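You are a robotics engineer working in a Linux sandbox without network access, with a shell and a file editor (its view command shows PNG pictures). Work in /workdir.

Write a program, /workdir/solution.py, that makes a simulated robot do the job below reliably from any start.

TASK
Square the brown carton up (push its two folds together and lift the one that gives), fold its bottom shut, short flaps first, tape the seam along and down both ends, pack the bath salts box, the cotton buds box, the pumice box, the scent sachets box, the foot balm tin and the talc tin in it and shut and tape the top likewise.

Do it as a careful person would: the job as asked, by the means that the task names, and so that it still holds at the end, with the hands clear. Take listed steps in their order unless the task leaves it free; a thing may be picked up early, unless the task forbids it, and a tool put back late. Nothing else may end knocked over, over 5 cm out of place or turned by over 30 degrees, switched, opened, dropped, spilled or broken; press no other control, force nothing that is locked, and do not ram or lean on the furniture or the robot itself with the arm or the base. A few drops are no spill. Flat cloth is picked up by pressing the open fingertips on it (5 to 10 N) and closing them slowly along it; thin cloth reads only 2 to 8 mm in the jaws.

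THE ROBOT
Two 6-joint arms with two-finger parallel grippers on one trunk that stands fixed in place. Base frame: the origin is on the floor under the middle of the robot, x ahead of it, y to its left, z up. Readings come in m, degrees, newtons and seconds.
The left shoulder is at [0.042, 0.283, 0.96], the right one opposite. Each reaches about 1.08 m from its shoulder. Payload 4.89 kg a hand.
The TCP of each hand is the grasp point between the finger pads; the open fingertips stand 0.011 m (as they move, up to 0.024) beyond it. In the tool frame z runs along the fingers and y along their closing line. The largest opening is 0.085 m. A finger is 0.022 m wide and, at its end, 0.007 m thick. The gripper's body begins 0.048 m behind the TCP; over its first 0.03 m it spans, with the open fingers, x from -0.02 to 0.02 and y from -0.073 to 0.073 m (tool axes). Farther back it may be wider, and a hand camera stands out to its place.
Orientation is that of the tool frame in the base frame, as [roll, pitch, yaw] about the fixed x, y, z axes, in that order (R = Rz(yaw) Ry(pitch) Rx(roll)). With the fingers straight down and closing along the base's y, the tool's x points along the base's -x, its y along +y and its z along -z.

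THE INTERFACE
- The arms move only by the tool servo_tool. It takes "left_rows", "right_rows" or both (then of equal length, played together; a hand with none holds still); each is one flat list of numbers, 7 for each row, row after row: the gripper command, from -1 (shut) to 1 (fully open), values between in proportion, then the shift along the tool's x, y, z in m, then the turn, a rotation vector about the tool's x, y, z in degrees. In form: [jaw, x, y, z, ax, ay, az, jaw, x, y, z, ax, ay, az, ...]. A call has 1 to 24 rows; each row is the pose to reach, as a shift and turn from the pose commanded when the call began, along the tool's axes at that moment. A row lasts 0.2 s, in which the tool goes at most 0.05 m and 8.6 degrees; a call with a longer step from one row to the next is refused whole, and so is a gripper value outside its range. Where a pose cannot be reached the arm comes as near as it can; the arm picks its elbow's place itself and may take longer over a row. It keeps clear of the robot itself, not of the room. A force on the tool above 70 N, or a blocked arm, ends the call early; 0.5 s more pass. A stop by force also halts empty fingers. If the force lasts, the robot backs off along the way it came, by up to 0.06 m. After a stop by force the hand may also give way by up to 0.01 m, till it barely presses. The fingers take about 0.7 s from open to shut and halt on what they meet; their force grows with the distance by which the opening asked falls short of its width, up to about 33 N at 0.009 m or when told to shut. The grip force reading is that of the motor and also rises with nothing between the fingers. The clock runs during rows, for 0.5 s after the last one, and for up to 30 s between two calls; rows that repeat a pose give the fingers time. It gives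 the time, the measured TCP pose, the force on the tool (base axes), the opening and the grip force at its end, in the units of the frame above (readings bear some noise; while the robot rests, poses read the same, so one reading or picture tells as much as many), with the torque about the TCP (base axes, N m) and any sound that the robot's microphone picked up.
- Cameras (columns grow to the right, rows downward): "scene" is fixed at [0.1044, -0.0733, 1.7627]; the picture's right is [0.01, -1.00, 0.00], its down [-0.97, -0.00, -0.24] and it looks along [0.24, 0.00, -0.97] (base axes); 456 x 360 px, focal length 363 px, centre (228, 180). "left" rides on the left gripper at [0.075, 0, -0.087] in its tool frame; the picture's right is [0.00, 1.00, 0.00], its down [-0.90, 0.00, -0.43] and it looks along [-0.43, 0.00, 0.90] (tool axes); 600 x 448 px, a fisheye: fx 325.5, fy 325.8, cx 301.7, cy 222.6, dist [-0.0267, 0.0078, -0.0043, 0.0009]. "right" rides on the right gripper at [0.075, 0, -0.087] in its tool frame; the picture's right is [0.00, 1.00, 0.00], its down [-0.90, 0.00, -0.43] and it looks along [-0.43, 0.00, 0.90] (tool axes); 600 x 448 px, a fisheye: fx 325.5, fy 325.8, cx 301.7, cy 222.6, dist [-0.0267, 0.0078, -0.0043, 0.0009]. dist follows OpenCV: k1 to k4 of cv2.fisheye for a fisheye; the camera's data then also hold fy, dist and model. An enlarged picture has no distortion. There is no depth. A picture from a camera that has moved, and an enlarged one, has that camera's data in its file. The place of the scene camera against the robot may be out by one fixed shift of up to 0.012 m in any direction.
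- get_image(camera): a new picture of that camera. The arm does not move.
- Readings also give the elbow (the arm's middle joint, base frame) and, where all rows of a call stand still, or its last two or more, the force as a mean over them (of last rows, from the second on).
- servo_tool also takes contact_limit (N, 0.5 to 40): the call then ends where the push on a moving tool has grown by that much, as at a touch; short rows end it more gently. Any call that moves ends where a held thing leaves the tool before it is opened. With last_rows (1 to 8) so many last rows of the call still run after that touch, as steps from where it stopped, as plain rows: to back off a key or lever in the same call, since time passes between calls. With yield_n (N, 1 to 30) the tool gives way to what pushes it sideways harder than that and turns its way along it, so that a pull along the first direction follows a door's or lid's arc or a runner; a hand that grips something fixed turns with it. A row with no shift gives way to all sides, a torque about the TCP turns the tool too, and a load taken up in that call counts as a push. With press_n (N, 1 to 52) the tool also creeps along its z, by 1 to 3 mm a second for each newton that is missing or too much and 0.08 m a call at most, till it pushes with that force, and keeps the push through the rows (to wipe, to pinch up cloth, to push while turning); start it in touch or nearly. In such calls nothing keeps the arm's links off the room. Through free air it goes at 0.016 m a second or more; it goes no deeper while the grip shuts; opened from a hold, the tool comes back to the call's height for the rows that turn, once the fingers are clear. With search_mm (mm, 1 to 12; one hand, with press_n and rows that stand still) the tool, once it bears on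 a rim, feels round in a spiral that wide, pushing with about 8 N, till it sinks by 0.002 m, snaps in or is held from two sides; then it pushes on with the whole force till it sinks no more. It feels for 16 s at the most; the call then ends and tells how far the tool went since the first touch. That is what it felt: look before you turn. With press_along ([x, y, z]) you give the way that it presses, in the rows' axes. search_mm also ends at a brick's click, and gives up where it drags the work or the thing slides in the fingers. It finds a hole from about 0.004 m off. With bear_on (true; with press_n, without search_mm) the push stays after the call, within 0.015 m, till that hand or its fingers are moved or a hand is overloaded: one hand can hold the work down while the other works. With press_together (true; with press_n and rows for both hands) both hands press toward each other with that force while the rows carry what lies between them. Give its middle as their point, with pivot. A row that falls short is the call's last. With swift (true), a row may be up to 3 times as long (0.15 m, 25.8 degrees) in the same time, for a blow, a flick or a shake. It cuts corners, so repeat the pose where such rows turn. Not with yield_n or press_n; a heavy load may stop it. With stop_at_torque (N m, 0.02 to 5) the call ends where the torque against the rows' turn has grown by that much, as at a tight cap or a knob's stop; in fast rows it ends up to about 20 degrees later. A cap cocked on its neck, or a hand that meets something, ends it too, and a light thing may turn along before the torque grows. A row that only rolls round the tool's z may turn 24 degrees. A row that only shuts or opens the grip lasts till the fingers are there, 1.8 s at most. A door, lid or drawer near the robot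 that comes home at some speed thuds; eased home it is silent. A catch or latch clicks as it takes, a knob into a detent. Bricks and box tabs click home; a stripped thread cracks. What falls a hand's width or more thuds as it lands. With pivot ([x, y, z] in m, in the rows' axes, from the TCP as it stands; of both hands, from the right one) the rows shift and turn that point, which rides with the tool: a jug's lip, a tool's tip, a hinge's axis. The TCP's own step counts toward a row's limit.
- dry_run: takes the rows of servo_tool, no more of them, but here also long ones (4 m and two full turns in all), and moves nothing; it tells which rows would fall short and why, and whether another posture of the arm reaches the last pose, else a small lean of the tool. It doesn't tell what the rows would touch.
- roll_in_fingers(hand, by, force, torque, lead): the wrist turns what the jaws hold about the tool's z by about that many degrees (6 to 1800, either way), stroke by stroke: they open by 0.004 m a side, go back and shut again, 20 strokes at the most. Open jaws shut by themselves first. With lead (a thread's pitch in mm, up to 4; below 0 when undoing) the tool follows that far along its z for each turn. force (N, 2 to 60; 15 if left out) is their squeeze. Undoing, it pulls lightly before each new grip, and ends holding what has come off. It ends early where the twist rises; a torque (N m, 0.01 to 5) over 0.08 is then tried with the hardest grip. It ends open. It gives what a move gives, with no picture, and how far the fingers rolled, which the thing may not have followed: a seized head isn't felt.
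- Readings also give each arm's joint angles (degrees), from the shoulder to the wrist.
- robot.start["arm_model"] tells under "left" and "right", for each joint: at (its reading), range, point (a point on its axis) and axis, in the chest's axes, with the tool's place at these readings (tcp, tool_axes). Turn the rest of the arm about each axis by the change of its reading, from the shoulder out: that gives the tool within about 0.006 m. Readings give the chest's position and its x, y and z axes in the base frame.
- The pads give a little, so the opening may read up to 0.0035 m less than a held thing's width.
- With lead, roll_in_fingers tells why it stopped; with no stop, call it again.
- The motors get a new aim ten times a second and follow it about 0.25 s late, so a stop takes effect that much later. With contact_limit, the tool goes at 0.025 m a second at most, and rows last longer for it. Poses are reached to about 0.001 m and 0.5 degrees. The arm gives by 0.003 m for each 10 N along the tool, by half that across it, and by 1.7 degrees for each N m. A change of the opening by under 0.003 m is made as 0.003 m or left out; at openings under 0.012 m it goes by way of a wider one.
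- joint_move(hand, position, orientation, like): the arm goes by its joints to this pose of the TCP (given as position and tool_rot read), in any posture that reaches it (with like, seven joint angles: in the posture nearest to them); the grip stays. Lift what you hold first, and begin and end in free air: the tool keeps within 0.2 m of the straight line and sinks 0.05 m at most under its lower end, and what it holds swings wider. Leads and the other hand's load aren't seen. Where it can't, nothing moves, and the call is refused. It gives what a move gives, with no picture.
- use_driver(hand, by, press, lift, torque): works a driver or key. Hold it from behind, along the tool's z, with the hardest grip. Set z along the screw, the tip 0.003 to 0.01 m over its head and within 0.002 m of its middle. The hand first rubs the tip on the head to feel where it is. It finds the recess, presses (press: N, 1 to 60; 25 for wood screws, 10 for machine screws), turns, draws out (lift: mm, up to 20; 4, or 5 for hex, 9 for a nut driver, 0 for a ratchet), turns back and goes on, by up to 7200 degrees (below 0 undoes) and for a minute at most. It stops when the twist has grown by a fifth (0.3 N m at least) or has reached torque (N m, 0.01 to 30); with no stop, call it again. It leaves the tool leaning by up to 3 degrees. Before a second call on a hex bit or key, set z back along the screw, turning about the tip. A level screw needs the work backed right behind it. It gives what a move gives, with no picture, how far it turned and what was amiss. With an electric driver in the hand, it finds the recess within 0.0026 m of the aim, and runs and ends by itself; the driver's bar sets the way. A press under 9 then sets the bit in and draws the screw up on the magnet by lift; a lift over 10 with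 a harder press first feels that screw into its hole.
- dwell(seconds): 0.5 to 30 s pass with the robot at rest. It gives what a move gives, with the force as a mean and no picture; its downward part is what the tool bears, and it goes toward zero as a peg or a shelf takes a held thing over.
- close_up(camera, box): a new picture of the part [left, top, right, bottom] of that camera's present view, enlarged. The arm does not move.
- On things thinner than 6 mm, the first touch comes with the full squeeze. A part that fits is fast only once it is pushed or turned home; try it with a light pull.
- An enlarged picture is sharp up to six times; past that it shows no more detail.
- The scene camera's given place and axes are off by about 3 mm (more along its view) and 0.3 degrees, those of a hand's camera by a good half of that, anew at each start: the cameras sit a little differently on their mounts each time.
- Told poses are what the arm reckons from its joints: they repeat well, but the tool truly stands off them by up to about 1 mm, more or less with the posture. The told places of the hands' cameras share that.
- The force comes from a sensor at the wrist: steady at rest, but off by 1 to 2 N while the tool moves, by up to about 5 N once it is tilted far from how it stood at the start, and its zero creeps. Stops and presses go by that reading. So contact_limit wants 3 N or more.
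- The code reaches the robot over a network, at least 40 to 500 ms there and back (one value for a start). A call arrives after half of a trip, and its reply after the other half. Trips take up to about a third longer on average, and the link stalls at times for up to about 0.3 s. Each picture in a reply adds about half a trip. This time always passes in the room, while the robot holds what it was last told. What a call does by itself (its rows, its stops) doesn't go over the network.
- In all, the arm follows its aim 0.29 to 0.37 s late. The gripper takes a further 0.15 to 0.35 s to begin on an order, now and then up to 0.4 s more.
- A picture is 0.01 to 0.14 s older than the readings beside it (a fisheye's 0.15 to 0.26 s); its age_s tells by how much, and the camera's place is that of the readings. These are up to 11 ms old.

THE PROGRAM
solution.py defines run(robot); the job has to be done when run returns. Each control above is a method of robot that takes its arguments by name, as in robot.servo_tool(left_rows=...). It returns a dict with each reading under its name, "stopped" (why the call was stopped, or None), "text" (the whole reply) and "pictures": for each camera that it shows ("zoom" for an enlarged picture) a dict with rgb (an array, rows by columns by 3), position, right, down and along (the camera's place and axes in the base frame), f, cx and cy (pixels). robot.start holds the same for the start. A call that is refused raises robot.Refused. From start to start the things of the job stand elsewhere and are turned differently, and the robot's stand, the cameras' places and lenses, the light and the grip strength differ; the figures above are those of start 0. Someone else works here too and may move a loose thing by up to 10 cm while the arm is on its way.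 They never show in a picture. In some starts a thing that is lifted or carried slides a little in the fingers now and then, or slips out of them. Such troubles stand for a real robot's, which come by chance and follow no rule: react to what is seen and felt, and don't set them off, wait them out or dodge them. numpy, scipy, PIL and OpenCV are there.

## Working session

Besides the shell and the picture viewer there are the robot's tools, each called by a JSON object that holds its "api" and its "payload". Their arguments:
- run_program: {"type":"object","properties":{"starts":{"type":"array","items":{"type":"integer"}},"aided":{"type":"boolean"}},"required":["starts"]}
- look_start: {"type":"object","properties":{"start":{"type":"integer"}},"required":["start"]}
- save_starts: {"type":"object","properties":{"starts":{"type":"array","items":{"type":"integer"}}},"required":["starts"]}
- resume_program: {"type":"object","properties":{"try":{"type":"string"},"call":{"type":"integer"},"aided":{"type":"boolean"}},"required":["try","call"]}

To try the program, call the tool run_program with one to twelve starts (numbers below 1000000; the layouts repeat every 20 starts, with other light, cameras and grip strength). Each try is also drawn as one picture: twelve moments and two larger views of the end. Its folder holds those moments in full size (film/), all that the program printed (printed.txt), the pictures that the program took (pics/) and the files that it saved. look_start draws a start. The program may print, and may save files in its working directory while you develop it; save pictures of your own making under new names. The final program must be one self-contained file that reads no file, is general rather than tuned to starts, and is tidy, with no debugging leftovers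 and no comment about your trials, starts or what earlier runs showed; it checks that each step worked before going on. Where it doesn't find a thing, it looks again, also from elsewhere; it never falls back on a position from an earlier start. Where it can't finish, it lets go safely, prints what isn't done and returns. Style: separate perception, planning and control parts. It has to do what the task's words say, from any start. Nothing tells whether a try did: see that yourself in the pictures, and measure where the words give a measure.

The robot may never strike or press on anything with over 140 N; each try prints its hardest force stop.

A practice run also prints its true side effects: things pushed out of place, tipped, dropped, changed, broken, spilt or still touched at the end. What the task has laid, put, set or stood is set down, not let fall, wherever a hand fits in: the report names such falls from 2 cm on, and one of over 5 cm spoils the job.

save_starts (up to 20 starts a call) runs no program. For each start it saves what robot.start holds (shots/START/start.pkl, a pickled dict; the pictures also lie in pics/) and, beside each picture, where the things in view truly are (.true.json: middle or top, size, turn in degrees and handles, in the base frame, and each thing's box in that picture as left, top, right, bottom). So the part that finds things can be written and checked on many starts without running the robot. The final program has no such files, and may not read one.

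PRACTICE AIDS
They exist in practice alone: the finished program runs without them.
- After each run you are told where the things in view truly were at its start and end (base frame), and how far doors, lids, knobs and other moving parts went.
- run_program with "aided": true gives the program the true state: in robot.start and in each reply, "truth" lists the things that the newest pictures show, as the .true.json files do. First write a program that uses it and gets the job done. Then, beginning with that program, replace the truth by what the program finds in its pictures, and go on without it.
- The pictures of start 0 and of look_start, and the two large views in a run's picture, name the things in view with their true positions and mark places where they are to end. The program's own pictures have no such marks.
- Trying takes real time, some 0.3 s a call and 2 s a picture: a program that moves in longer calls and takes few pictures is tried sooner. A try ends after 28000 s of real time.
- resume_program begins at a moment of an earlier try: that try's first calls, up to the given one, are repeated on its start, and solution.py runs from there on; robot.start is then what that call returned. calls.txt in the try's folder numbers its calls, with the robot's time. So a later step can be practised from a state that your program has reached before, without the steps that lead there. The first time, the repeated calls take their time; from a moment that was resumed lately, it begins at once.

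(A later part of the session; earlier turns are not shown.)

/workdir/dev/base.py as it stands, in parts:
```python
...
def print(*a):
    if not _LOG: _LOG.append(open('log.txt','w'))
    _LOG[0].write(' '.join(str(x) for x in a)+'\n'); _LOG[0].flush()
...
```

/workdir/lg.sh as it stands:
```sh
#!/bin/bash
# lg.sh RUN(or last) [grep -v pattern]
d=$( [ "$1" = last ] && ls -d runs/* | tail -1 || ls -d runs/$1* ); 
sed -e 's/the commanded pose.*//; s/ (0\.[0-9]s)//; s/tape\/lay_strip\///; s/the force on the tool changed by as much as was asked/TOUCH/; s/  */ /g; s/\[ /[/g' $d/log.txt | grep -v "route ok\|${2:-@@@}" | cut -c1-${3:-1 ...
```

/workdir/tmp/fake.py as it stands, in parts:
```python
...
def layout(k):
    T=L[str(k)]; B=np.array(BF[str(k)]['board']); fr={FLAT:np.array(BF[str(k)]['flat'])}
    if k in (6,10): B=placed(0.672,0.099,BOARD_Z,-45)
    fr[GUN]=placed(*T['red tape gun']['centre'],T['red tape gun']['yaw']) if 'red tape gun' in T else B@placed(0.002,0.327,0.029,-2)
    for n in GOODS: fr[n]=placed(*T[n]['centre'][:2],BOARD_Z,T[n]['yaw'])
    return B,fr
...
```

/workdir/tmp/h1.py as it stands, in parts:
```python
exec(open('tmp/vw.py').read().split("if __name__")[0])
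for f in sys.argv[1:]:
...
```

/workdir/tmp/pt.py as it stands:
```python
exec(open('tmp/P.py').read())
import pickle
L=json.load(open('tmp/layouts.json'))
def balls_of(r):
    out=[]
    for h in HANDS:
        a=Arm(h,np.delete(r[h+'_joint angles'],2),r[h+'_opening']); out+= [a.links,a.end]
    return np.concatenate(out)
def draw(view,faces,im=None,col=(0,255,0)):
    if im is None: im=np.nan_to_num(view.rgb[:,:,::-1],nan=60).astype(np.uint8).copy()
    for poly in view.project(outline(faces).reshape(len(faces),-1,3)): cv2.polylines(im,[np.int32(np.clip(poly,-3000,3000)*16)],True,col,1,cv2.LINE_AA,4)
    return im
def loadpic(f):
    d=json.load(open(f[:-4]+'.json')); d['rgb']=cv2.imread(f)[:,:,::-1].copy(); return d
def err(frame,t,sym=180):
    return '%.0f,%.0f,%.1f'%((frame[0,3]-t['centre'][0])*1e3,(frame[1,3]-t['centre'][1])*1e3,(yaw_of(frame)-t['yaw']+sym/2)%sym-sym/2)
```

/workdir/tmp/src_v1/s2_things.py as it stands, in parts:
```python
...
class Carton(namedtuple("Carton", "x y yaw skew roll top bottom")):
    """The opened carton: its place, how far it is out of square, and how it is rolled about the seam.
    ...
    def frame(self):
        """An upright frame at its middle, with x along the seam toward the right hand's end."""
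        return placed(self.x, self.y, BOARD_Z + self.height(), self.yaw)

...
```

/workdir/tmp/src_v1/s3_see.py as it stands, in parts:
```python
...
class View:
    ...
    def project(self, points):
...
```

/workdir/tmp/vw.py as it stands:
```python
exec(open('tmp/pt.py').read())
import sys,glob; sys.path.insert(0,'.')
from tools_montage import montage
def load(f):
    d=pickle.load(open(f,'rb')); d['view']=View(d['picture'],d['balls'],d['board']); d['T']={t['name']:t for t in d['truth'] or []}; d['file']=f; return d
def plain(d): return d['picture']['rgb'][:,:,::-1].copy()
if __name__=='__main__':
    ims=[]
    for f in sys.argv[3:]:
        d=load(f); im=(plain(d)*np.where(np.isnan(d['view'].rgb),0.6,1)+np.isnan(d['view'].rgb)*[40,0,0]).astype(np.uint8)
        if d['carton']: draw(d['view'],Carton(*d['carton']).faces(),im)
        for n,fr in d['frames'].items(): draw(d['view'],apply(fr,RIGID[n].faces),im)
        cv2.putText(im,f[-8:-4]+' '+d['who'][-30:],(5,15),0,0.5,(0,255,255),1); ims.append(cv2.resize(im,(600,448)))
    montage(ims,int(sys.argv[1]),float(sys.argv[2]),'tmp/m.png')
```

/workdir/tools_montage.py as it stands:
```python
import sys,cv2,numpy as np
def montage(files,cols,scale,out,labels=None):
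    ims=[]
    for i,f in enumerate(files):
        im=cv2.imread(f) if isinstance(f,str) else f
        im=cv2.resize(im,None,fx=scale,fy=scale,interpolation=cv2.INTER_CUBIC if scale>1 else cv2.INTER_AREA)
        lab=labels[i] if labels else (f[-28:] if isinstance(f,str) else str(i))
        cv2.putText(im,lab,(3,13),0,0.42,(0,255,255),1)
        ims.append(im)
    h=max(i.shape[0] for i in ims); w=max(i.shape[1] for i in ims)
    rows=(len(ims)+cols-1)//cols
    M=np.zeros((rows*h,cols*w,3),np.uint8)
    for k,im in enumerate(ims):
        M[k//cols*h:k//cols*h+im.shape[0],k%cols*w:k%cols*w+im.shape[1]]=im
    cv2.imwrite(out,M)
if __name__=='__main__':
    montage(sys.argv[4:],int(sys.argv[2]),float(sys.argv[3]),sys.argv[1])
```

View /workdir/runs/041_start2/film.png

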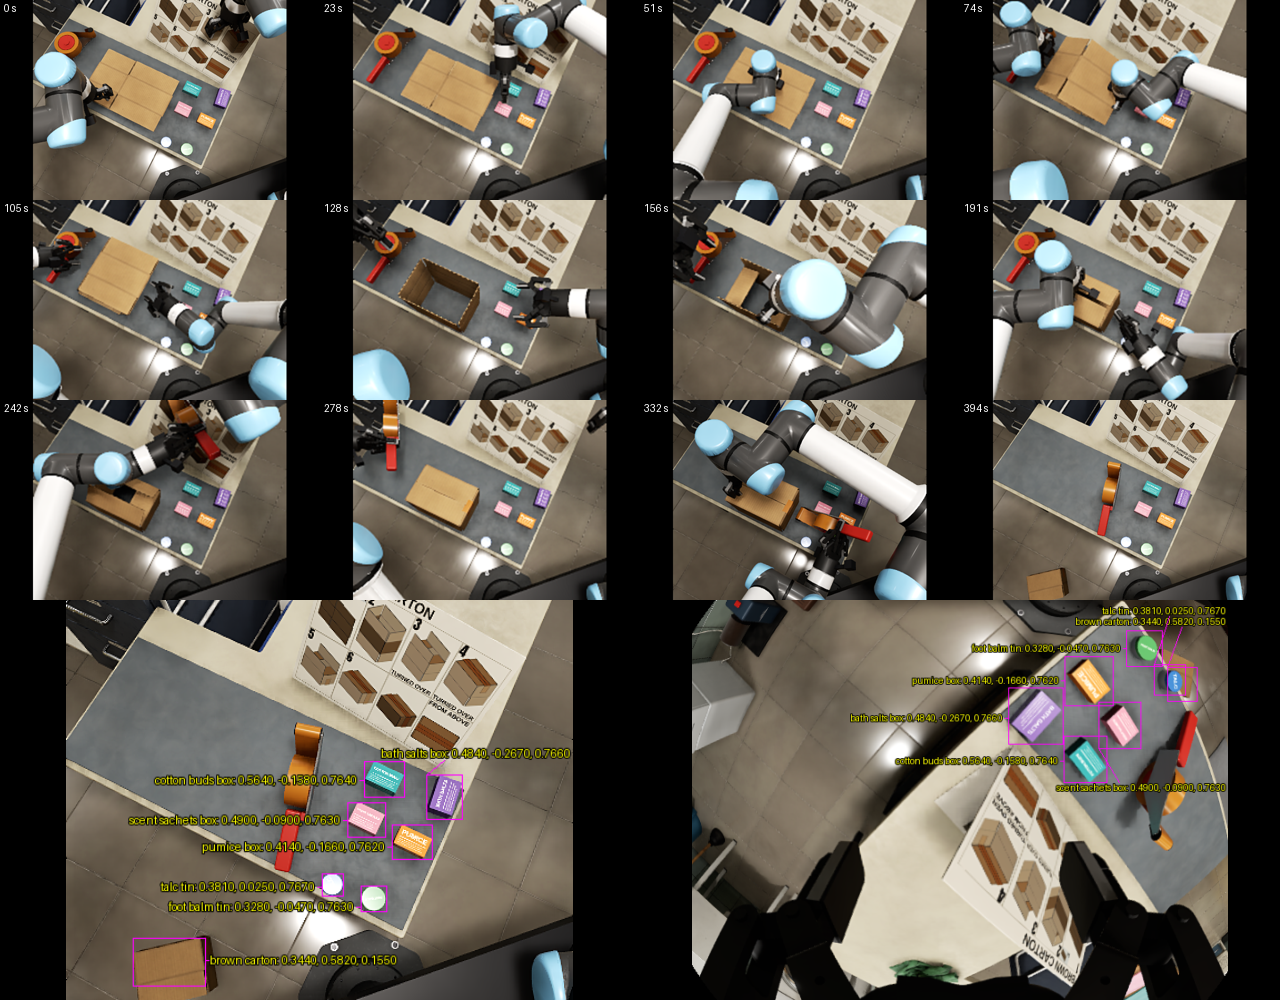

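```bash
cd /workdir && ./lg.sh 041_start16 "@@@" 170 | sed -n '/STEP 5/,/STEP 9/p' | grep -v "put_gun_back\|take_gun" | head -90
```

```text
101 244 === STEP 5
106 255 near sup 0.84 tape gun [557.3 520.6] -1.9 err [0.3 -1.4] 0.1
106 255 search sup 0.87 tape gun [557.3 520.6] -1.9 err [0.3 -1.4] 0.1
108 259 near sup 0.81 tape gun [555.6 520.9] -2.1 err [-1.4 -1.1] -0.1
112 265 handle_width 21.4
117 281 handle_width 20.4
120 281 find_carton sup 0.52 merit 1.00 [498.9 102.2] yaw -129.7 skew 0.0 roll -180 [0 0] [85 51] moved [0.3 -2. ] | c[502. 105. 874.] dir 51.2 c[502. 105.5 874. ] dir 13
121 286 hold_down r z946 e5.4 F[-1.6 -0.9 11.5] T[-1.6 0.6 -0.1] o81.9 g5
123 291 press/roll l z983 e0.3 F[1.9 0.9 1.5] T[3.5 7.3 -2.6] o22.1 g34
124 293 press/roll l z987 e0.8 F[1.4 1.7 1.1] T[3. 6.9 -2.9] o22.1 g34
125 294 press/roll l z988 e1.4 F[-0.6 -0.2 1.3] T[1.1 8.4 -3.1] o22.1 g34
126 296 press/roll l z987 e2.3 F[-1.4 -2. 1.9] T[-0.2 10. -3.4] o22.1 g34
127 298 roll l z1038 e1.9 F[-1.4 -0.6 -0.1] T[-1.1 9.5 -3.4] o22.1 g34
128 301 roll l z1091 e0.5 F[1.7 1.7 1.4] T[3.9 6.6 -3.1] o22.1 g34
129 303 press/roll l z1094 e0.8 F[1.7 2. 1.4] T[4.1 6.8 -3.4] o22.1 g34
130 304 press/roll l z1086 e1.7 F[1.9 1.4 6.2] T[7.7 4.2 -3.9] o22.1 g34
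131 306 press/roll l z1085 e1.2 F[0.9 1.4 7.9] T[9.3 3.1 -3.4] o22.1 g34
132 307 roll l z1084 e1.1 F[1.4 1.3 6.2] T[7.8 4. -3.1] o22.1 g34
133 310 back_off r z984 e11.5 F[-0.6 0.5 -0.8] T[-0.8 -0.7 -0.2] o85.0 g0
136 321 hold_down r z952 e0.7 F[1.5 -0.8 1.7] T[1.1 2.5 -0.1] o21.6 g0
138 329 roll l z1106 e0.9 F[1.1 1.9 2.4] T[5. 5.7 -2.8] o22.1 g33
140 338 roll l z1009 e0.6 F[1.8 1.3 1.6] T[6.8 4.7 -2.5] o22.1 g34
141 340 press/roll l z1008 e0.6 F[2. 1.2 1.8] T[7. 5. -2.6] o22.1 g34
142 341 MSG heard: snap, rip
142 341 press/roll l z1011 e1.9 F[5. 5.4 1.9] T[9.7 1.9 -3.7] o22.1 g34
143 343 roll l z970 e1.5 F[5.2 5.6 2.4] T[10.6 2. -2.7] o22.1 g34
144 349 MSG heard: snap
144 349 roll l z1124 e1.2 F[1.5 1.9 1.1] T[5.9 4.7 -3.2] o22.1 g34
145 351 back_off r z993 e8.9 F[2.2 -1. -1.1] T[1.3 3.8 -0.4] o25.6 g0
146 353 MSG left hand out of reach, approached as far as the arm can: row 8 (row 8: the arm can't take that pose from this posture; short by 0.005 m and 3.0 degrees)
147 355 get_clear/get_clear l z1090 e0.2 F[0.6 1. 1.3] T[6.4 4.3 -1.5] o22.1 g34 r z1079 e0.3 F[1. -0.4 -0.6] T[0.6 1.9 0.1] o25.6 g0
148 356 get_clear/get_clear l z1090 e0.2 F[0.9 1.2 1.4] T[6.4 4.4 -2. ] o22.1 g34 r z1079 e0.3 F[1.1 -0.3 -0.6] T[0.6 1.9 0.2] o25.6 g0
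152 368 MSG stopped in row 5 (left hand): TOUCH; 
157 376 find_carton sup 0.72 merit 2.59 [504.5 108.2] yaw -128.6 skew 0.0 roll -180 [0 0] [90 90] moved [5.8 4. ] | c[503. 106. 874.] dir 51.2 c[503. 106.5 874. ] dir 139
162 388 near sup 0.78 tape gun [557.1 521.6] -1.8 err [0.1 -0.4] 0.2
162 388 search sup 0.77 tape gun [557.1 521.7] -1.8 err [0.1 -0.3] 0.2
165 399 near sup 0.84 tape gun [555.8 520.9] -2.1 err [-1.2 -1.1] -0.1
169 405 handle_width 21.4
174 420 handle_width 20.4
174 420 SETBACK <run_path>.Setback: the gun has slid in the fingers ['tape', 'lay_strip']
175 422 get_clear/get_clear l z982 e0.1 F[1.7 1.2 1.7] T[3.8 7.6 -2.4] o22.1 g34 r z1009 e0.1 F[0.1 0.7 0.1] T[-0.9 0.2 -0.1] o80.0 g0
176 424 get_clear/get_clear l z1082 e0.5 F[1.3 1.7 1. ] T[3.2 6.7 -2.9] o22.1 g34 r z1009 e0.0 F[0.1 0.8 0.3] T[-1.1 0.1 0. ] o80.0 g0
181 440 MSG stopped in row 4 (left hand): TOUCH; 
186 447 find_carton sup 0.74 merit 2.69 [504.8 108.7] yaw -128.6 skew 0.0 roll -180 [0 0] [90 90] moved [0.3 0.5] | c[503. 106. 874.] dir 51.2 c[503. 106.5 874. ] dir 139
190 456 near sup 0.78 tape gun [558.2 521.2] -2.0 err [0.2 -0.8] 0.0
190 456 search sup 0.78 tape gun [558.2 521.2] -2.0 err [0.2 -0.8] 0.0
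192 461 near sup 0.84 tape gun [556.7 521.1] -2.5 err [-1.3 -0.9] -0.5
196 467 handle_width 21.5
201 482 handle_width 20.8
204 482 find_carton sup 0.49 merit 0.77 [498.9 103.8] yaw -129.7 skew 0.0 roll -180 [0 0] [90 90] moved [-5.9 -4.9] | c[503. 106. 874.] dir 51.2 c[503. 106.5 874. ] dir 1
205 486 hold_down r z940 e0.7 F[-0.6 0.1 0.3] T[-0.1 -0.9 0.1] o80.0 g0
207 491 press/roll l z983 e1.4 F[1.3 1.2 1.4] T[3.4 7.2 -2.3] o22.1 g33
208 492 press/roll l z987 e3.0 F[-1.7 -2.8 2. ] T[-1.1 10.9 -4.2] o22.1 g34
209 494 roll l z1037 e2.3 F[-1.5 -1.7 1. ] T[-0.9 11.4 -3.1] o22.1 g34
210 498 roll l z1091 e0.8 F[0.7 0.6 1.6] T[4.1 7. -0.9] o22.1 g34
211 499 press/roll l z1093 e0.9 F[1.3 1.4 1. ] T[3.6 6.5 -2.4] o22.1 g34
212 501 press/roll l z1086 e1.4 F[2. 1. 7.2] T[8.9 3.5 -3.3] o22.1 g34
213 502 roll l z1085 e1.4 F[0.7 1.1 5.6] T[7.4 4.8 -2.2] o22.1 g33
214 505 back_off r z985 e12.5 F[0.6 1.2 0.5] T[-1.8 0.9 -0.2] o85.0 g0
217 515 hold_down r z952 e0.6 F[1.6 -0.4 1.5] T[0.4 3. 0.1] o20.4 g0
219 523 roll l z1107 e1.2 F[1.4 1.4 6.3] T[7.4 5.3 -3. ] o22.1 g34
221 532 roll l z1008 e3.0 F[1.6 1. 1.8] T[6.8 5. -2.1] o22.1 g34
222 534 press/roll l z1007 e2.5 F[1.7 1.8 2.4] T[7.5 5.6 -3.1] o22.1 g33
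223 535 press/roll l z1010 e2.9 F[5.6 5.2 1.8] T[10.9 1.1 -2.3] o22.1 g34
224 537 roll l z969 e2.8 F[5. 6. 2.8] T[11. 2.4 -2.8] o22.1 g34
225 542 MSG heard: snap
225 542 roll l z1123 e2.5 F[1.9 1.9 1.3] T[6. 4.9 -3.5] o22.1 g34
226 549 back_off r z993 e9.4 F[1.8 -1.3 -1.1] T[1.5 3.1 -0.7] o26.0 g0
231 564 MSG stopped in row 5 (left hand): TOUCH; 
236 571 find_carton sup 0.69 merit 2.45 [506.7 108.9] yaw -128.4 skew 0.0 roll -180 [0 0] [90 90] moved [1.9 0.2] | c[505. 106.5 874. ] dir 51.3 c[505. 106.5 874. ] dir 1
236 571 find_carton sup 0.69 merit 2.45 [506.7 108.9] yaw -128.4 skew 0.0 roll -180 [0 0] [90 90] moved [1.9 0.2] | c[505. 106.5 874. ] dir 51.3 c[505. 106.5 874. ] dir 1
240 579 tape_seen [1.0, 1.0, 1.0]
240 579 === STEP 6
240 579 plan_carry [494.8 153.3] -110 roll -90 [[-30, 48, -1, 1], [-45, 38, 1, 1]] (3.2s)
244 587 find_carton sup 0.59 merit 2.49 [501.8 107.9] yaw -129.9 skew 0.0 roll -180 [0 0] [90 90] moved [-4.9 -1. ] | c[505. 106.5 874. ] dir 51.3 kBf=90 fBf=90 lBf=90 lt
245 589 turn/carry l z878 e0.6 F[-0.5 0.2 2. ] T[1. -2. 0.] o55.2 g0 r z880 e0.7 F[1.3 -1. -0.1] T[1. 0.8 1.2] o54.8 g0
246 592 turn/carry l z879 e2.6 F[3.7 8.4 2.6] T[-0.2 -0.9 -3. ] o56.1 g2 r z880 e2.4 F[-3.6 -9.3 0.4] T[-1.4 1.9 -0.9] o55.6 g2
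247 593 turn/carry l z879 e3.8 F[5. 10.4 3.1] T[-0.1 -1.1 -3.7] o56.1 g3 r z880 e3.3 F[-5. -11.1 0.5] T[-1.5 1.9 -0.8] o55.6 g2
248 595 turn/carry l z879 e4.8 F[6.2 12.7 3. ] T[-0.5 -0.7 -4.1] o56.5 g4 r z880 e3.5 F[-5.6 -13.8 0.6] T[-1.4 2.1 -0.6] o55.6 g2
249 600 turn/carry l z835 e4.1 F[2.7 15.5 1. ] T[6.8 -0.1 -1.9] o56.5 g4 r z838 e4.1 F[-5.1 -11.4 2.9] T[-0.9 -0.4 -6.6] o55.6 g2
250 602 MSG stopped in row 4 (left hand): the held thing left the tool; 
251 603 turn/carry l z829 e4.0 F[2. 17. 4.6] T[8.5 1.8 -1.7] o56.7 g4 r z833 e4.2 F[-4.8 -14.1 3.4] T[0.5 -1.7 -8.1] o56.1 g4
252 604 MSG stopped in row 3 (left hand): the held thing left the tool; 
253 606 turn/carry l z828 e0.5 F[-0.9 0.9 3.8] T[4.1 1.9 0.4] o55.2 g0 r z833 e0.7 F[-1.6 2.7 -0.1] T[-2. -1.7 -4. ] o54.8 g0
254 607 turn/carry l z879 e0.4 F[-1.3 1.7 4.6] T[4.8 2.1 0.6] o55.2 g0 r z882 e0.4 F[-1. 1.4 0.1] T[-1.2 -1.1 -2.7] o54.8 g0
257 610 find_carton sup 0.73 merit 2.90 [492.9 157.1] yaw -109.4 skew 0.0 roll -90 [0 0] [90 90] moved [-1.9 3.9] | c[494. 153.5 827. ] dir 70.2 c[494. 153. 826.5] dir 71
257 610 find_carton sup 0.58 merit 1.95 [516.3 150.2] yaw -109.3 skew 0.0 roll -180 [0 0] [90 90] moved [21.6 -3.1] | c[494. 153.5 827. ] dir 70.2 c[494. 153. 826.5] dir 
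257 610 plan_carry [554.7 193.4] -110 roll 0 [[-45, 28, 1, 1], [-45, 38, 1, 1]] (3.9s)
262 624 find_carton sup 0.54 merit 1.58 [488.9 150.9] yaw -110.1 skew 0.0 roll -90 [0 0] [90 90] moved [-4. -6.2] | c[494. 153.5 827. ] dir 70.2 c[494. 153. 826.5] dir 71
263 626 turn/carry l z836 e0.8 F[-0.2 0.7 2. ] T[0.1 -1.9 0.3] o55.2 g0 r z832 e0.8 F[2.2 -1.1 -0.4] T[1.3 1.9 1.7] o54.8 g0
```

View /workdir/runs/041_start16/film.png

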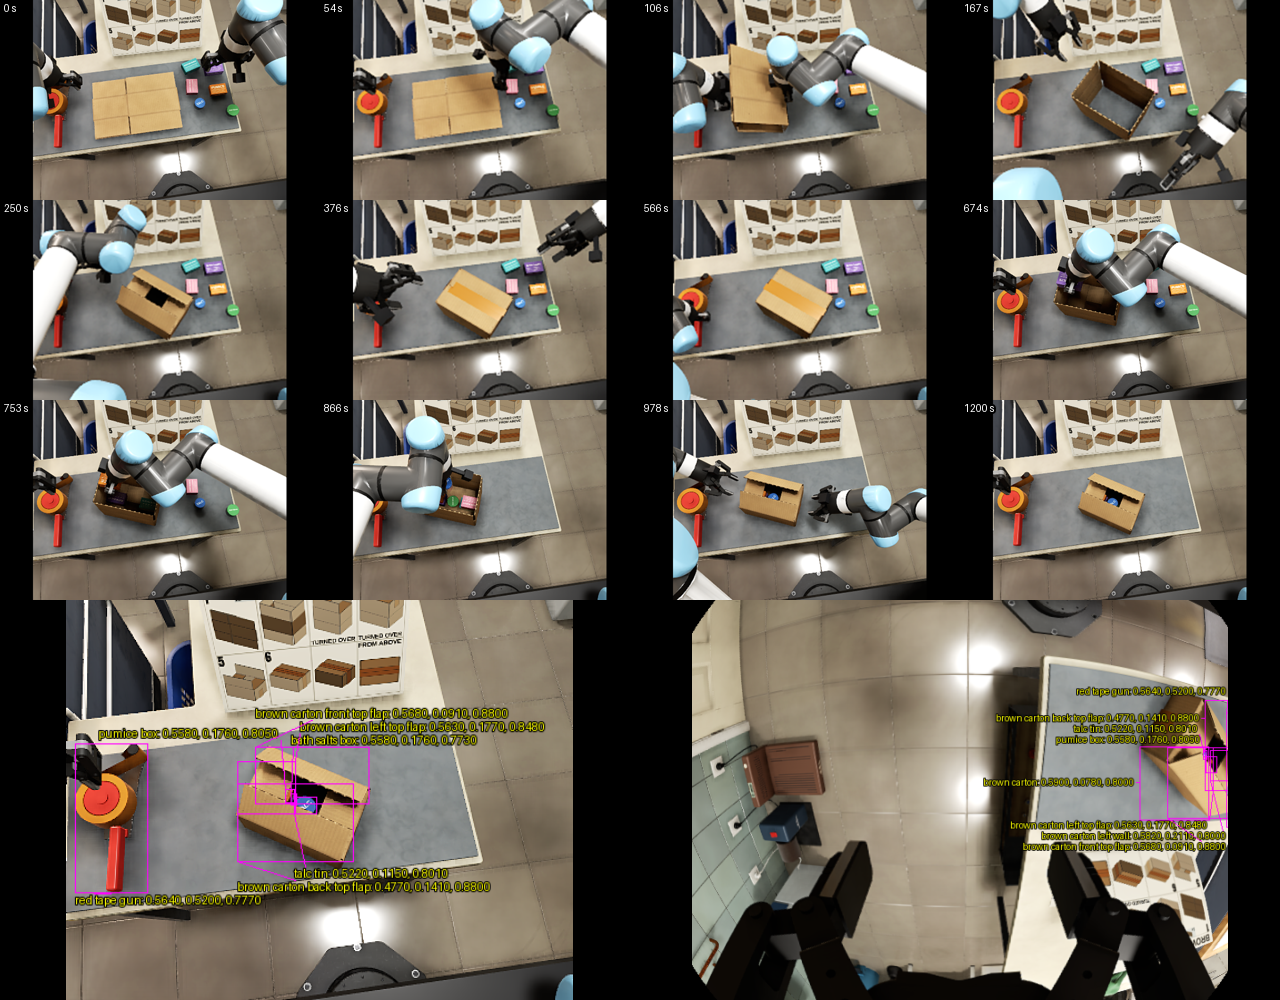

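```bash
cd /workdir && ./lg.sh 041_start16 "@@@" 200 | sed -n '/STEP 7/,$p' | grep -v "put_gun_back\|take_gun\|get_clear\|turn/carry\|make_way/carry\|search sup" | sed 's/ T\[[^]]*\]//g' | head -150
```

```text
272 643 === STEP 7
272 643 plan_packing bath salts box ['right'] room 10 lean 24
276 656 near sup 0.95 bath salts box [659.5 -177.3] 89.8 err [-0.5 -2.3] -0.2
277 658 pack/take_good r z820 e0.5 F[-0.7 0.7 -0.1] o69.9 g0
278 660 pack/take_good r z784 e0.5 F[-1. 0.9 0.6] o69.9 g0
279 662 pack/take_good/grip r z784 e0.5 F[-0.9 0.5 0.6] o49.6 g13
280 664 pack/take_good r z854 e0.4 F[-1.2 0.2 -1.9] o49.6 g13
285 674 find_carton sup 0.56 merit 1.55 [553.3 195.9] yaw -109.1 skew 0.0 roll 0 [0 0] [90 90] moved [-0.2 -1. ] | c[554. 193.5 800. ] dir -17.8 ktf=1 kw=92 fBf=90 ftf=0 lBf=90 ltf=0 lw=88 rtf=-0
286 675 pack r z994 e0.3 F[0.1 0.1 -1.6] o49.1 g13
288 685 pack r z800 e1.4 F[0.6 -0.2 -2.4] o49.1 g12
289 686 pack r z800 e0.4 F[-0.2 -0.2 -2.3] o49.1 g13
290 688 MSG stopped in row 6 (right hand): TOUCH; 
290 688 pack/put_down r z794 e0.0 F[-0.2 0.7 -0.6] o49.1 g13
291 690 pack/put_down/grip r z794 e0.1 F[-0.5 0.3 -0.3] o58.0 g0
292 693 pack/put_down r z990 e1.2 F[-0.4 0.3 -0.1] o58.0 g0
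293 693 === STEP 8
293 693 plan_packing cotton buds box ['right'] room 10 lean -24
296 702 near sup 0.88 cotton buds box [685.3 -80.2] 106.1 err [0.3 -3.2] -0.9
297 703 pack/take_good r z812 e0.6 F[-1.2 1.2 -0.1] o65.9 g0
298 706 pack/take_good r z780 e0.5 F[-1.5 1.6 -0.6] o65.9 g0
299 708 pack/take_good/grip r z780 e0.4 F[-1.5 1.7 -0.4] o45.1 g12
300 709 pack/take_good r z850 e0.3 F[-1.5 1.4 -1.1] o45.1 g13
304 713 find_carton sup 0.69 merit 2.69 [553.6 197.5] yaw -109.2 skew 0.0 roll 0 [0 0] [90 90] moved [0.1 0.7] | c[554.5 195.5 800. ] dir -18.7 kBf=90 ktf=1 kw=92 ftf=0 ltf=0 rBf=90 rtf=-0 rw=88
305 714 pack r z991 e0.3 F[0.3 0.6 -1. ] o45.1 g12
307 724 pack r z797 e0.6 F[-0.9 0.6 -0.6] o45.1 g12
308 726 pack r z797 e0.7 F[-0.3 0.8 -0.8] o45.1 g12
309 727 MSG stopped in row 6 (right hand): TOUCH; 
309 727 pack/put_down r z790 e0.0 F[0.3 0.6 0.7] o45.1 g11
310 729 pack/put_down/grip r z790 e0.0 F[0. 0.6 0. ] o54.4 g0
311 732 pack/put_down r z985 e0.4 F[-0.9 -0.2 -0.9] o54.4 g0
312 732 === STEP 9
312 732 plan_packing pumice box ['right'] room 10 lean 24
314 736 near sup 0.72 pumice box [560. -178.7] 89.2 err [-0. -3.7] -0.8
315 738 pack/take_good r z805 e0.8 F[-0.7 1.3 -0.3] o64.5 g0
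316 740 pack/take_good r z777 e0.4 F[-0.5 1. -0.3] o64.5 g0
317 742 pack/take_good/grip r z777 e0.6 F[-0.6 0.9 -0.2] o43.7 g13
318 744 pack/take_good r z846 e0.6 F[-0.9 0.4 -1.2] o43.7 g12
323 753 find_carton sup 0.62 merit 1.83 [553.8 197.7] yaw -109.4 skew 0.0 roll 0 [0 0] [90 90] moved [0.3 0.9] | c[554.5 195.5 800. ] dir -18.7 ktf=1 kw=92 fBf=90 ftf=0 lBf=90 ltf=0 lw=88 rtf=-0
324 755 pack r z986 e0.5 F[0.1 0.5 -1.3] o43.7 g12
326 763 pack r z828 e0.7 F[0. -0.4 -1.4] o43.7 g12
327 764 pack r z828 e0.2 F[-0.1 -0.3 -0.9] o43.7 g12
328 766 MSG stopped in row 7 (right hand): TOUCH; 
328 766 pack/put_down r z820 e0.0 F[0. 0. 0.6] o43.7 g12
329 768 pack/put_down/grip r z820 e0.0 F[-0.1 0. 0. ] o52.7 g0
330 770 pack/put_down r z979 e0.6 F[0.4 0. -0.7] o52.7 g0
331 770 === STEP 10
331 770 plan_packing scent sachets box ['left'] room 10 lean -24
334 778 near sup 0.95 scent sachets box [589.6 -64.7] 173.8 err [1.6 0.3] 0.8
335 780 pack/take_good l z808 e0.6 F[-0.2 -0.3 0.8] o68.5 g0
336 782 pack/take_good l z778 e0.5 F[-0.3 -0.3 0.6] o68.5 g0
337 784 pack/take_good/grip l z778 e0.6 F[-0.2 0.1 0.8] o47.3 g12
338 786 pack/take_good l z848 e0.3 F[-0.2 -0.2 0.2] o47.3 g12
342 790 find_carton sup 0.75 merit 2.56 [551.7 195.4] yaw -108.1 skew 0.0 roll 0 [0 0] [90 90] moved [-1.9 -1.4] | c[554.5 195.5 800. ] dir -18.7 kBf=90 ktf=1 kw=92 ftf=0 ltf=0 rBf=90 rtf=-0 rw=88
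343 792 pack l z988 e0.8 F[-0.2 0.5 0.6] o47.3 g12
345 800 pack l z826 e0.8 F[-0.1 0.5 1.2] o47.3 g12
346 802 pack l z825 e1.1 F[-0.5 1.2 0.5] o47.3 g12
347 804 MSG stopped in row 7 (left hand): TOUCH; 
347 804 pack/put_down l z818 e0.0 F[-0.8 0.6 2. ] o47.3 g12
348 806 pack/put_down/grip l z818 e0.0 F[-0.8 0.4 0.8] o56.5 g0
349 808 pack/put_down l z980 e0.8 F[-1.2 0.1 0.6] o56.5 g0
350 808 === STEP 11
350 808 plan_packing foot balm tin ['left'] room 10 lean 12
352 812 near sup 0.91 foot balm tin [458.4 -214.6] 4.2 err [-0.6 1.4] -85.8
353 814 pack/take_good l z808 e0.6 F[0.5 0.1 0.6] o70.3 g0
354 816 pack/take_good l z778 e0.7 F[0.9 -0.1 1.3] o70.3 g0
355 818 pack/take_good/grip l z778 e0.8 F[1.1 0.4 1.4] o49.1 g18
356 820 pack/take_good l z848 e0.7 F[0.9 -0.4 -0.3] o49.1 g18
361 827 find_carton sup 0.73 merit 2.54 [551. 195.8] yaw -107.8 skew 0.0 roll 0 [0 0] [90 90] moved [-2.5 -1. ] | c[554.5 195.5 800. ] dir 69.3 c[554.5 195.5 800. ] dir -18.7 kBf=90 ktf=1 kw=92 ftf=0 
362 828 pack l z988 e1.2 F[1. -0.5 -0.1] o49.1 g18
364 838 pack l z794 e0.4 F[1.3 0.1 0.7] o49.1 g19
365 839 pack l z794 e0.4 F[1.2 -0.3 0.5] o49.1 g18
366 841 MSG stopped in row 8 (left hand): TOUCH; 
366 841 pack/put_down l z782 e0.0 F[0.7 -0.7 1. ] o49.1 g18
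367 843 pack/put_down/grip l z782 e0.0 F[0.5 -0.6 1. ] o58.4 g0
368 846 pack/put_down l z977 e0.5 F[0.7 0.4 0.1] o58.4 g0
369 846 === STEP 12
369 846 plan_packing talc tin ['left'] room 10 lean 0
372 854 near sup 0.67 talc tin [506. -82.6] 8.1 err [-0. 0.4] 74.1
373 856 pack/take_good l z824 e0.3 F[-0.4 0.2 0.1] o64.5 g0
374 858 pack/take_good l z786 e0.2 F[0.5 -0.6 0.7] o64.5 g0
375 860 pack/take_good/grip l z786 e0.3 F[0.3 -0.7 0.8] o43.7 g18
376 862 pack/take_good l z856 e0.6 F[0.5 0.3 -0.1] o43.7 g18
380 866 find_carton sup 0.78 merit 2.73 [551. 195.9] yaw -107.7 skew 0.0 roll 0 [0 0] [90 90] moved [-2.6 -0.9] | c[554.5 195.5 800. ] dir 69.3 c[554.5 195.5 800. ] dir -18.7 kBf=90 ktf=1 kw=92 ftf=0 
381 867 pack l z996 e0.7 F[0. 0. 0.5] o43.7 g18
383 876 pack l z831 e0.9 F[0.2 0. 0.9] o43.7 g18
384 876 pack l z831 e0.7 F[0.5 -0.1 0.9] o43.7 g18
385 879 MSG stopped in row 9 (left hand): TOUCH; 
385 879 pack/put_down l z819 e0.0 F[-0.1 -0.4 1.3] o43.7 g18
386 881 pack/put_down/grip l z819 e0.0 F[-0.1 -0.5 1. ] o52.5 g0
387 883 pack/put_down l z984 e0.7 F[0.2 0.6 0.1] o52.5 g0
388 883 === STEP 13
393 893 find_carton sup 0.54 merit 1.64 [553.1 196.1] yaw -110.4 skew 0.0 roll 0 [0 0] [90 90] moved [-0.4 -0.7] | c[554.5 195.5 800. ] dir 69.3 c[554.5 195.5 800. ] dir -18.7 ktf=1 kw=92 ftf=0 lBf=90
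394 895 fold_short_flaps l z928 e0.7 F[-2.1 0.9 0.8] o59.6 g0 r z928 e0.3 F[-0.3 0.3 -0.3] o59.6 g0
396 903 fold_short_flaps l z854 e2.0 F[-0.9 1.1 5.3] o59.6 g0 r z853 e1.6 F[-0.1 -0.3 3.3] o60.1 g1
397 906 fold_short_flaps l z972 e0.3 F[-1.2 -0.1 0.8] o59.6 g0 r z972 e1.1 F[0.3 1.4 -0.2] o59.6 g0
400 908 find_carton sup 0.75 merit 3.51 [553.7 197.7] yaw -112.0 skew 0.0 roll 0 [63 0] [90 90] moved [0.2 0.9] | c[554.5 195.5 800. ] dir 68.2 c[554.5 195.5 800. ] dir -19.4 ktf=1 kw=92 ftf=0 lBf=90 
400 908 find_carton sup 0.76 merit 3.36 [553.9 198.2] yaw -111.9 skew 0.0 roll 0 [0 0] [90 90] moved [0.4 1.3] | c[554.5 195.5 800. ] dir 68.2 c[554.5 195.5 800. ] dir -19.4 ktf=1 kw=92 ftf=0 lBf=90 l
400 908 === STEP 14
406 923 find_carton sup 0.61 merit 2.19 [552.9 196.8] yaw -111.1 skew 0.0 roll 0 [63 0] [90 90] moved [-0.8 -0.9] | c[554.5 195.5 800. ] dir 68.2 c[554.5 195.5 800. ] dir -19.4 kBf=90 ktf=1 kw=92 ftf=
407 927 fold_long_flaps l z859 e2.1 F[0.3 1.2 5.1] o85.0 g0 r z915 e0.8 F[0.8 -0.5 0.1] o40.3 g0
408 930 fold_long_flaps r z915 e1.1 F[2.6 -1.1 0.2] o3.6 g30
409 933 fold_long_flaps r z876 e0.5 F[-2.5 0. 0.8] o3.6 g30
410 938 fold_long_flaps l z929 e0.4 F[-0.1 -0.6 1.1] o39.9 g0
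411 942 fold_long_flaps l z900 e3.9 F[-1.9 -1.6 8.9] o40.3 g1
412 945 fold_long_flaps r z888 e1.3 F[-0.9 0.9 0.7] o12.8 g0
413 946 fold_long_flaps l z882 e4.8 F[0.5 0.2 10.4] o41.6 g2
414 949 fold_long_flaps l z958 e0.5 F[0.4 -0.7 0.7] o39.9 g0
419 960 find_carton sup 0.50 merit 1.23 [551.5 189.3] yaw -112.3 skew 0.0 roll 0 [85 51] [90 90] moved [-2.2 -8.4] | c[553.5 191.5 800. ] dir 67.2 c[554. 191.5 800. ] dir -20.2 kBf=90 ktf=40 kw=92 fBf
419 960 find_carton sup 0.48 merit 0.89 [553.6 188.4] yaw -111.9 skew 0.0 roll 0 [63 0] [90 90] moved [-0.1 -9.3] | c[553.5 191.5 800. ] dir 67.2 c[554. 191.5 800. ] dir -20.2 kBf=90 ktf=40 kw=92 fBf=
423 967 find_carton sup 0.77 merit 3.49 [553.5 188.2] yaw -112.3 skew 0.0 roll 0 [85 51] [90 90] moved [-0.2 -9.6] | c[553.5 191.5 800. ] dir 67.2 c[554. 191.5 800. ] dir -20.2 kBf=90 ktf=40 kw=92 ftf
423 967 find_carton sup 0.61 merit 2.06 [554.4 187.8] yaw -111.6 skew 0.0 roll 0 [63 0] [90 90] moved [0.7 -9.9] | c[553.5 191.5 800. ] dir 67.2 c[554. 191.5 800. ] dir -20.2 kBf=90 ktf=40 kw=92 ftf=4
423 967 === STEP 15
423 967 plan_carry [524.8 113.3] -120 roll 0 [[0, 48, -1, 1], [0, 38, 1, 1]] (4.5s)
427 978 find_carton sup 0.65 merit 2.56 [551.8 191.8] yaw -111.7 skew 0.0 roll 0 [85 51] [90 90] moved [-1.6 3.7] | c[553.5 191.5 800. ] dir 67.2 c[554. 191.5 800. ] dir -20.2 ktf=40 kw=92 fBf=90 ftf=
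438 995 find_carton sup 0.75 merit 3.19 [523.3 115.9] yaw -122.0 skew 0.0 roll 0 [85 51] [90 90] moved [-1.5 2.6] | c[522.5 116. 800. ] dir 57.9 c[523. 116. 800.] dir -29.6 ktf=40 kw=92 ftf=42 lBf=90 
438 995 find_carton sup 0.75 merit 3.19 [523.3 115.9] yaw -122.0 skew 0.0 roll 0 [85 51] [90 90] moved [-1.5 2.6] | c[522.5 116. 800. ] dir 57.9 c[523. 116. 800.] dir -29.6 ktf=40 kw=92 ftf=42 lBf=90 
442 1002 near sup 0.80 tape gun [559.3 520.9] -2.3 err [0.3 -1.1] 0.7
444 1008 near sup 0.82 tape gun [557.6 520.7] -2.9 err [-1.4 -1.3] 0.1
448 1013 handle_width 21.4
453 1028 handle_width 19.8
453 1028 SETBACK <run_path>.Setback: the gun has slid in the fingers ['tape', 'lay_strip']
460 1048 MSG stopped in row 4 (left hand): TOUCH; 
465 1055 find_carton sup 0.65 merit 2.45 [521.3 115.7] yaw -121.5 skew 0.0 roll 0 [85 51] [90 90] moved [-2. -0.2] | c[522.5 116. 800. ] dir 57.9 c[523. 116. 800.] dir -29.6 ktf=40 kw=92 fBf=90 ftf=42
470 1068 near sup 0.77 tape gun [561.4 520.9] -2.8 err [0.4 -1.1] 0.2
473 1079 near sup 0.83 tape gun [559.7 520.8] -3.4 err [-1.3 -1.2] -0.4
477 1085 handle_width 21.4
482 1100 handle_width 19.1
482 1100 SETBACK <run_path>.Setback: the gun has slid in the fingers ['tape', 'lay_strip']
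489 1120 MSG stopped in row 4 (left hand): TOUCH; 
494 1127 find_carton sup 0.62 merit 2.28 [521.9 115.5] yaw -121.6 skew 0.0 roll 0 [85 51] [90 90] moved [0.7 -0.2] | c[522.5 116. 800. ] dir 57.9 c[523. 116. 800.] dir -29.6 ktf=40 kw=92 fBf=90 ftf=42
499 1140 near sup 0.76 tape gun [564.3 520.1] -3.1 err [0.3 -0.9] -0.1
502 1150 near sup 0.83 tape gun [563.3 520. ] -3.4 err [-0.7 -1. ] -0.4
506 1156 handle_width 21.4
511 1171 handle_width 19.6
511 1171 SETBACK <run_path>.Setback: the gun has slid in the fingers ['tape', 'lay_strip']
518 1192 MSG stopped in row 5 (left hand): TOUCH; 
520 1196 === STEP 16
```

```bash
cd /workdir && cat > tmp/a.py <<'E'
exec(open('tmp/vw.py').read().split("if __name__")[0])
ims=[]
for n in (112,117,448,453,477,482):
    d=load('runs/041_start16/v%04d.pkl'%n); im=plain(d); cv2.putText(im,str(n),(5,15),0,0.5,(0,255,255),1); ims.append(im)
    t=d['T'].get('red tape gun'); print(n,t and {k:v for k,v in t.items() if k not in('name','box')})
montage(ims,3,0.75,'tmp/m.png')
E
python3 tmp/a.py
```

```text
112 {'centre': [0.557, 0.521, 0.777], 'size': [0.307, 0.125, 0.058], 'yaw': -2.0, 'tilt': 0, 'foot_top_z': [0.748, 0.806], 'handles': [[0.463, 0.507, 0.777]]}
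117 {'centre': [0.318, -0.118, 0.938], 'size': [0.307, 0.125, 0.058], 'yaw': 49.0, 'tilt': 91, 'foot_top_z': [0.782, 1.094], 'handles': [[0.285, -0.155, 1.019]]}
448 {'centre': [0.559, 0.521, 0.777], 'size': [0.307, 0.125, 0.058], 'yaw': -3.0, 'tilt': 0, 'foot_top_z': [0.748, 0.806], 'handles': [[0.465, 0.508, 0.777]]}
453 {'centre': [0.373, -0.127, 0.869], 'size': [0.307, 0.125, 0.058], 'yaw': 55.0, 'tilt': 91, 'foot_top_z': [0.713, 1.026], 'handles': [[0.344, -0.167, 0.95]]}
477 {'centre': [0.561, 0.521, 0.777], 'size': [0.307, 0.125, 0.058], 'yaw': -3.0, 'tilt': 0, 'foot_top_z': [0.748, 0.806], 'handles': [[0.467, 0.509, 0.777]]}
482 {'centre': [0.371, -0.127, 0.865], 'size': [0.307, 0.125, 0.058], 'yaw': 63.0, 'tilt': 88, 'foot_top_z': [0.708, 1.022], 'handles': [[0.35, -0.171, 0.946]]}
```

View /workdir/tmp/m.png

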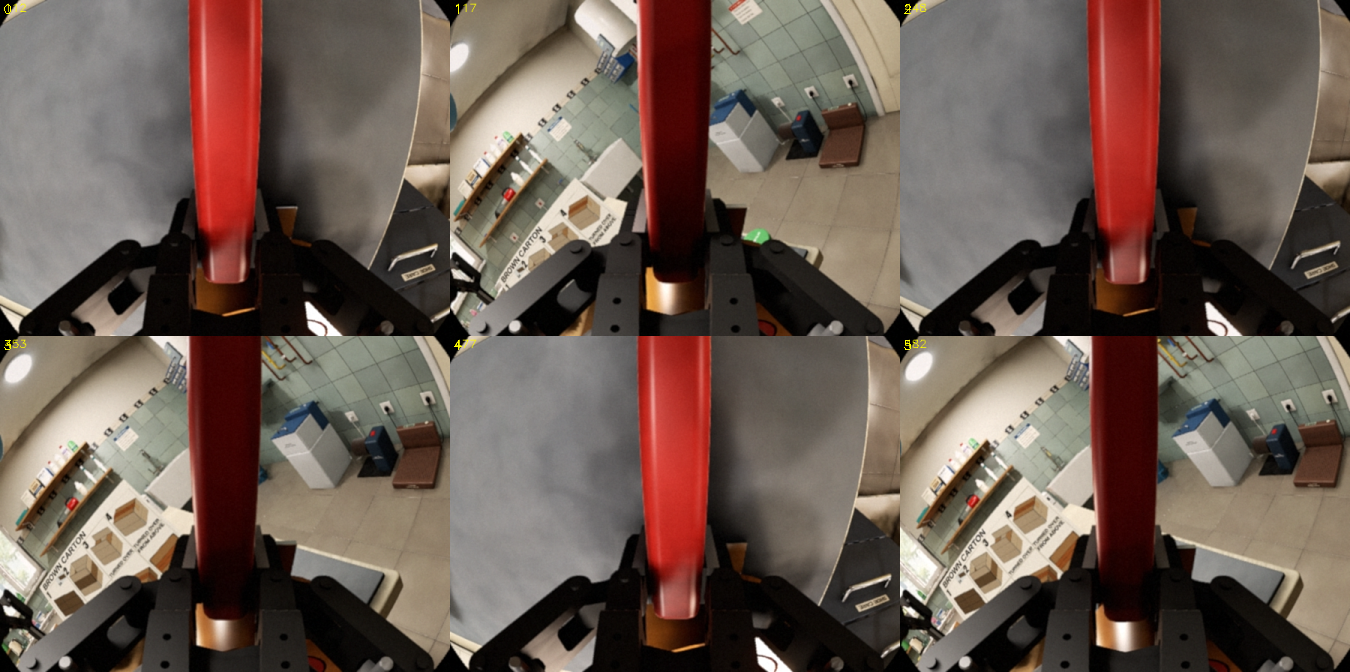

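```bash
cd /workdir && ls runs/041_start16/*.pkl | tr '\n' ' ' | sed 's/runs.041_start16.//g'; cat > tmp/a.py <<'E'
exec(open('tmp/vw.py').read().split("if __name__")[0])
ims=[]
for n in (156,157,185,186,239,240):
    d=load('runs/041_start16/v%04d.pkl'%n); im=plain(d)
    c=d['view'].project(Carton(*d['carton']).frame()[None,:3,3])[0].astype(int)
    im=cv2.copyMakeBorder(im,200,200,200,200,0)[c[1]+200-135:c[1]+200+115,c[0]+200-150:c[0]+200+150]; im=cv2.resize(im,None,fx=2,fy=2,interpolation=cv2.INTER_CUBIC)
    cv2.putText(im,str(n),(25,35),0,0.5,(0,255,255),1); ims.append(im)
montage(ims,3,0.8,'tmp/m.png')
E
python3 tmp/a.py
```

```text
state1.pkl state10.pkl state11.pkl state12.pkl state13.pkl state14.pkl state15.pkl state16.pkl state2.pkl state3.pkl state4.pkl state5.pkl state6.pkl state7.pkl state8.pkl state9.pkl v0003.pkl v0006.pkl v0007.pkl v0010.pkl v0011.pkl v0014.pkl v0016.pkl v0018.pkl v0021.pkl v0023.pkl v0025.pkl v0027.pkl v0028.pkl v0037.pkl v0038.pkl v0041.pkl v0042.pkl v0051.pkl v0052.pkl v0055.pkl v0056.pkl v0057.pkl v0068.pkl v0069.pkl v0072.pkl v0073.pkl v0074.pkl v0080.pkl v0081.pkl v0085.pkl v0086.pkl v0087.pkl v0100.pkl v0101.pkl v0104.pkl v0106.pkl v0108.pkl v0112.pkl v0117.pkl v0118.pkl v0119.pkl v0120.pkl v0156.pkl v0157.pkl v0159.pkl v0162.pkl v0165.pkl v0169.pkl v0174.pkl v0185.pkl v0186.pkl v0188.pkl v0190.pkl v0192.pkl v0196.pkl v0201.pkl v0202.pkl v0203.pkl v0204.pkl v0235.pkl v0236.pkl v0239.pkl v0240.pkl v0242.pkl v0243.pkl v0244.pkl v0256.pkl v0257.pkl v0260.pkl v0261.pkl v0262.pkl v0271.pkl v0272.pkl v0276.pkl v0283.pkl v0284.pkl v0285.pkl v0293.pkl v0296.pkl v0302.pkl v0303.pkl v0304.pkl v0312.pkl v0314.pkl v0321.pkl v0322.pkl v0323.pkl v0331.pkl v0334.pkl v0340.pkl v0341.pkl v0342.pkl v0350.pkl v0352.pkl v0359.pkl v0360.pkl v0361.pkl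 v0369.pkl v0372.pkl v0378.pkl v0379.pkl v0380.pkl v0388.pkl v0391.pkl v0392.pkl v0393.pkl v0399.pkl v0400.pkl v0404.pkl v0405.pkl v0406.pkl v0418.pkl v0419.pkl v0422.pkl v0423.pkl v0425.pkl v0426.pkl v0427.pkl v0437.pkl v0438.pkl v0440.pkl v0442.pkl v0444.pkl v0448.pkl v0453.pkl v0464.pkl v0465.pkl v0467.pkl v0470.pkl v0473.pkl v0477.pkl v0482.pkl v0493.pkl v0494.pkl v0496.pkl v0499.pkl v0502.pkl v0506.pkl v0511.pkl 
```

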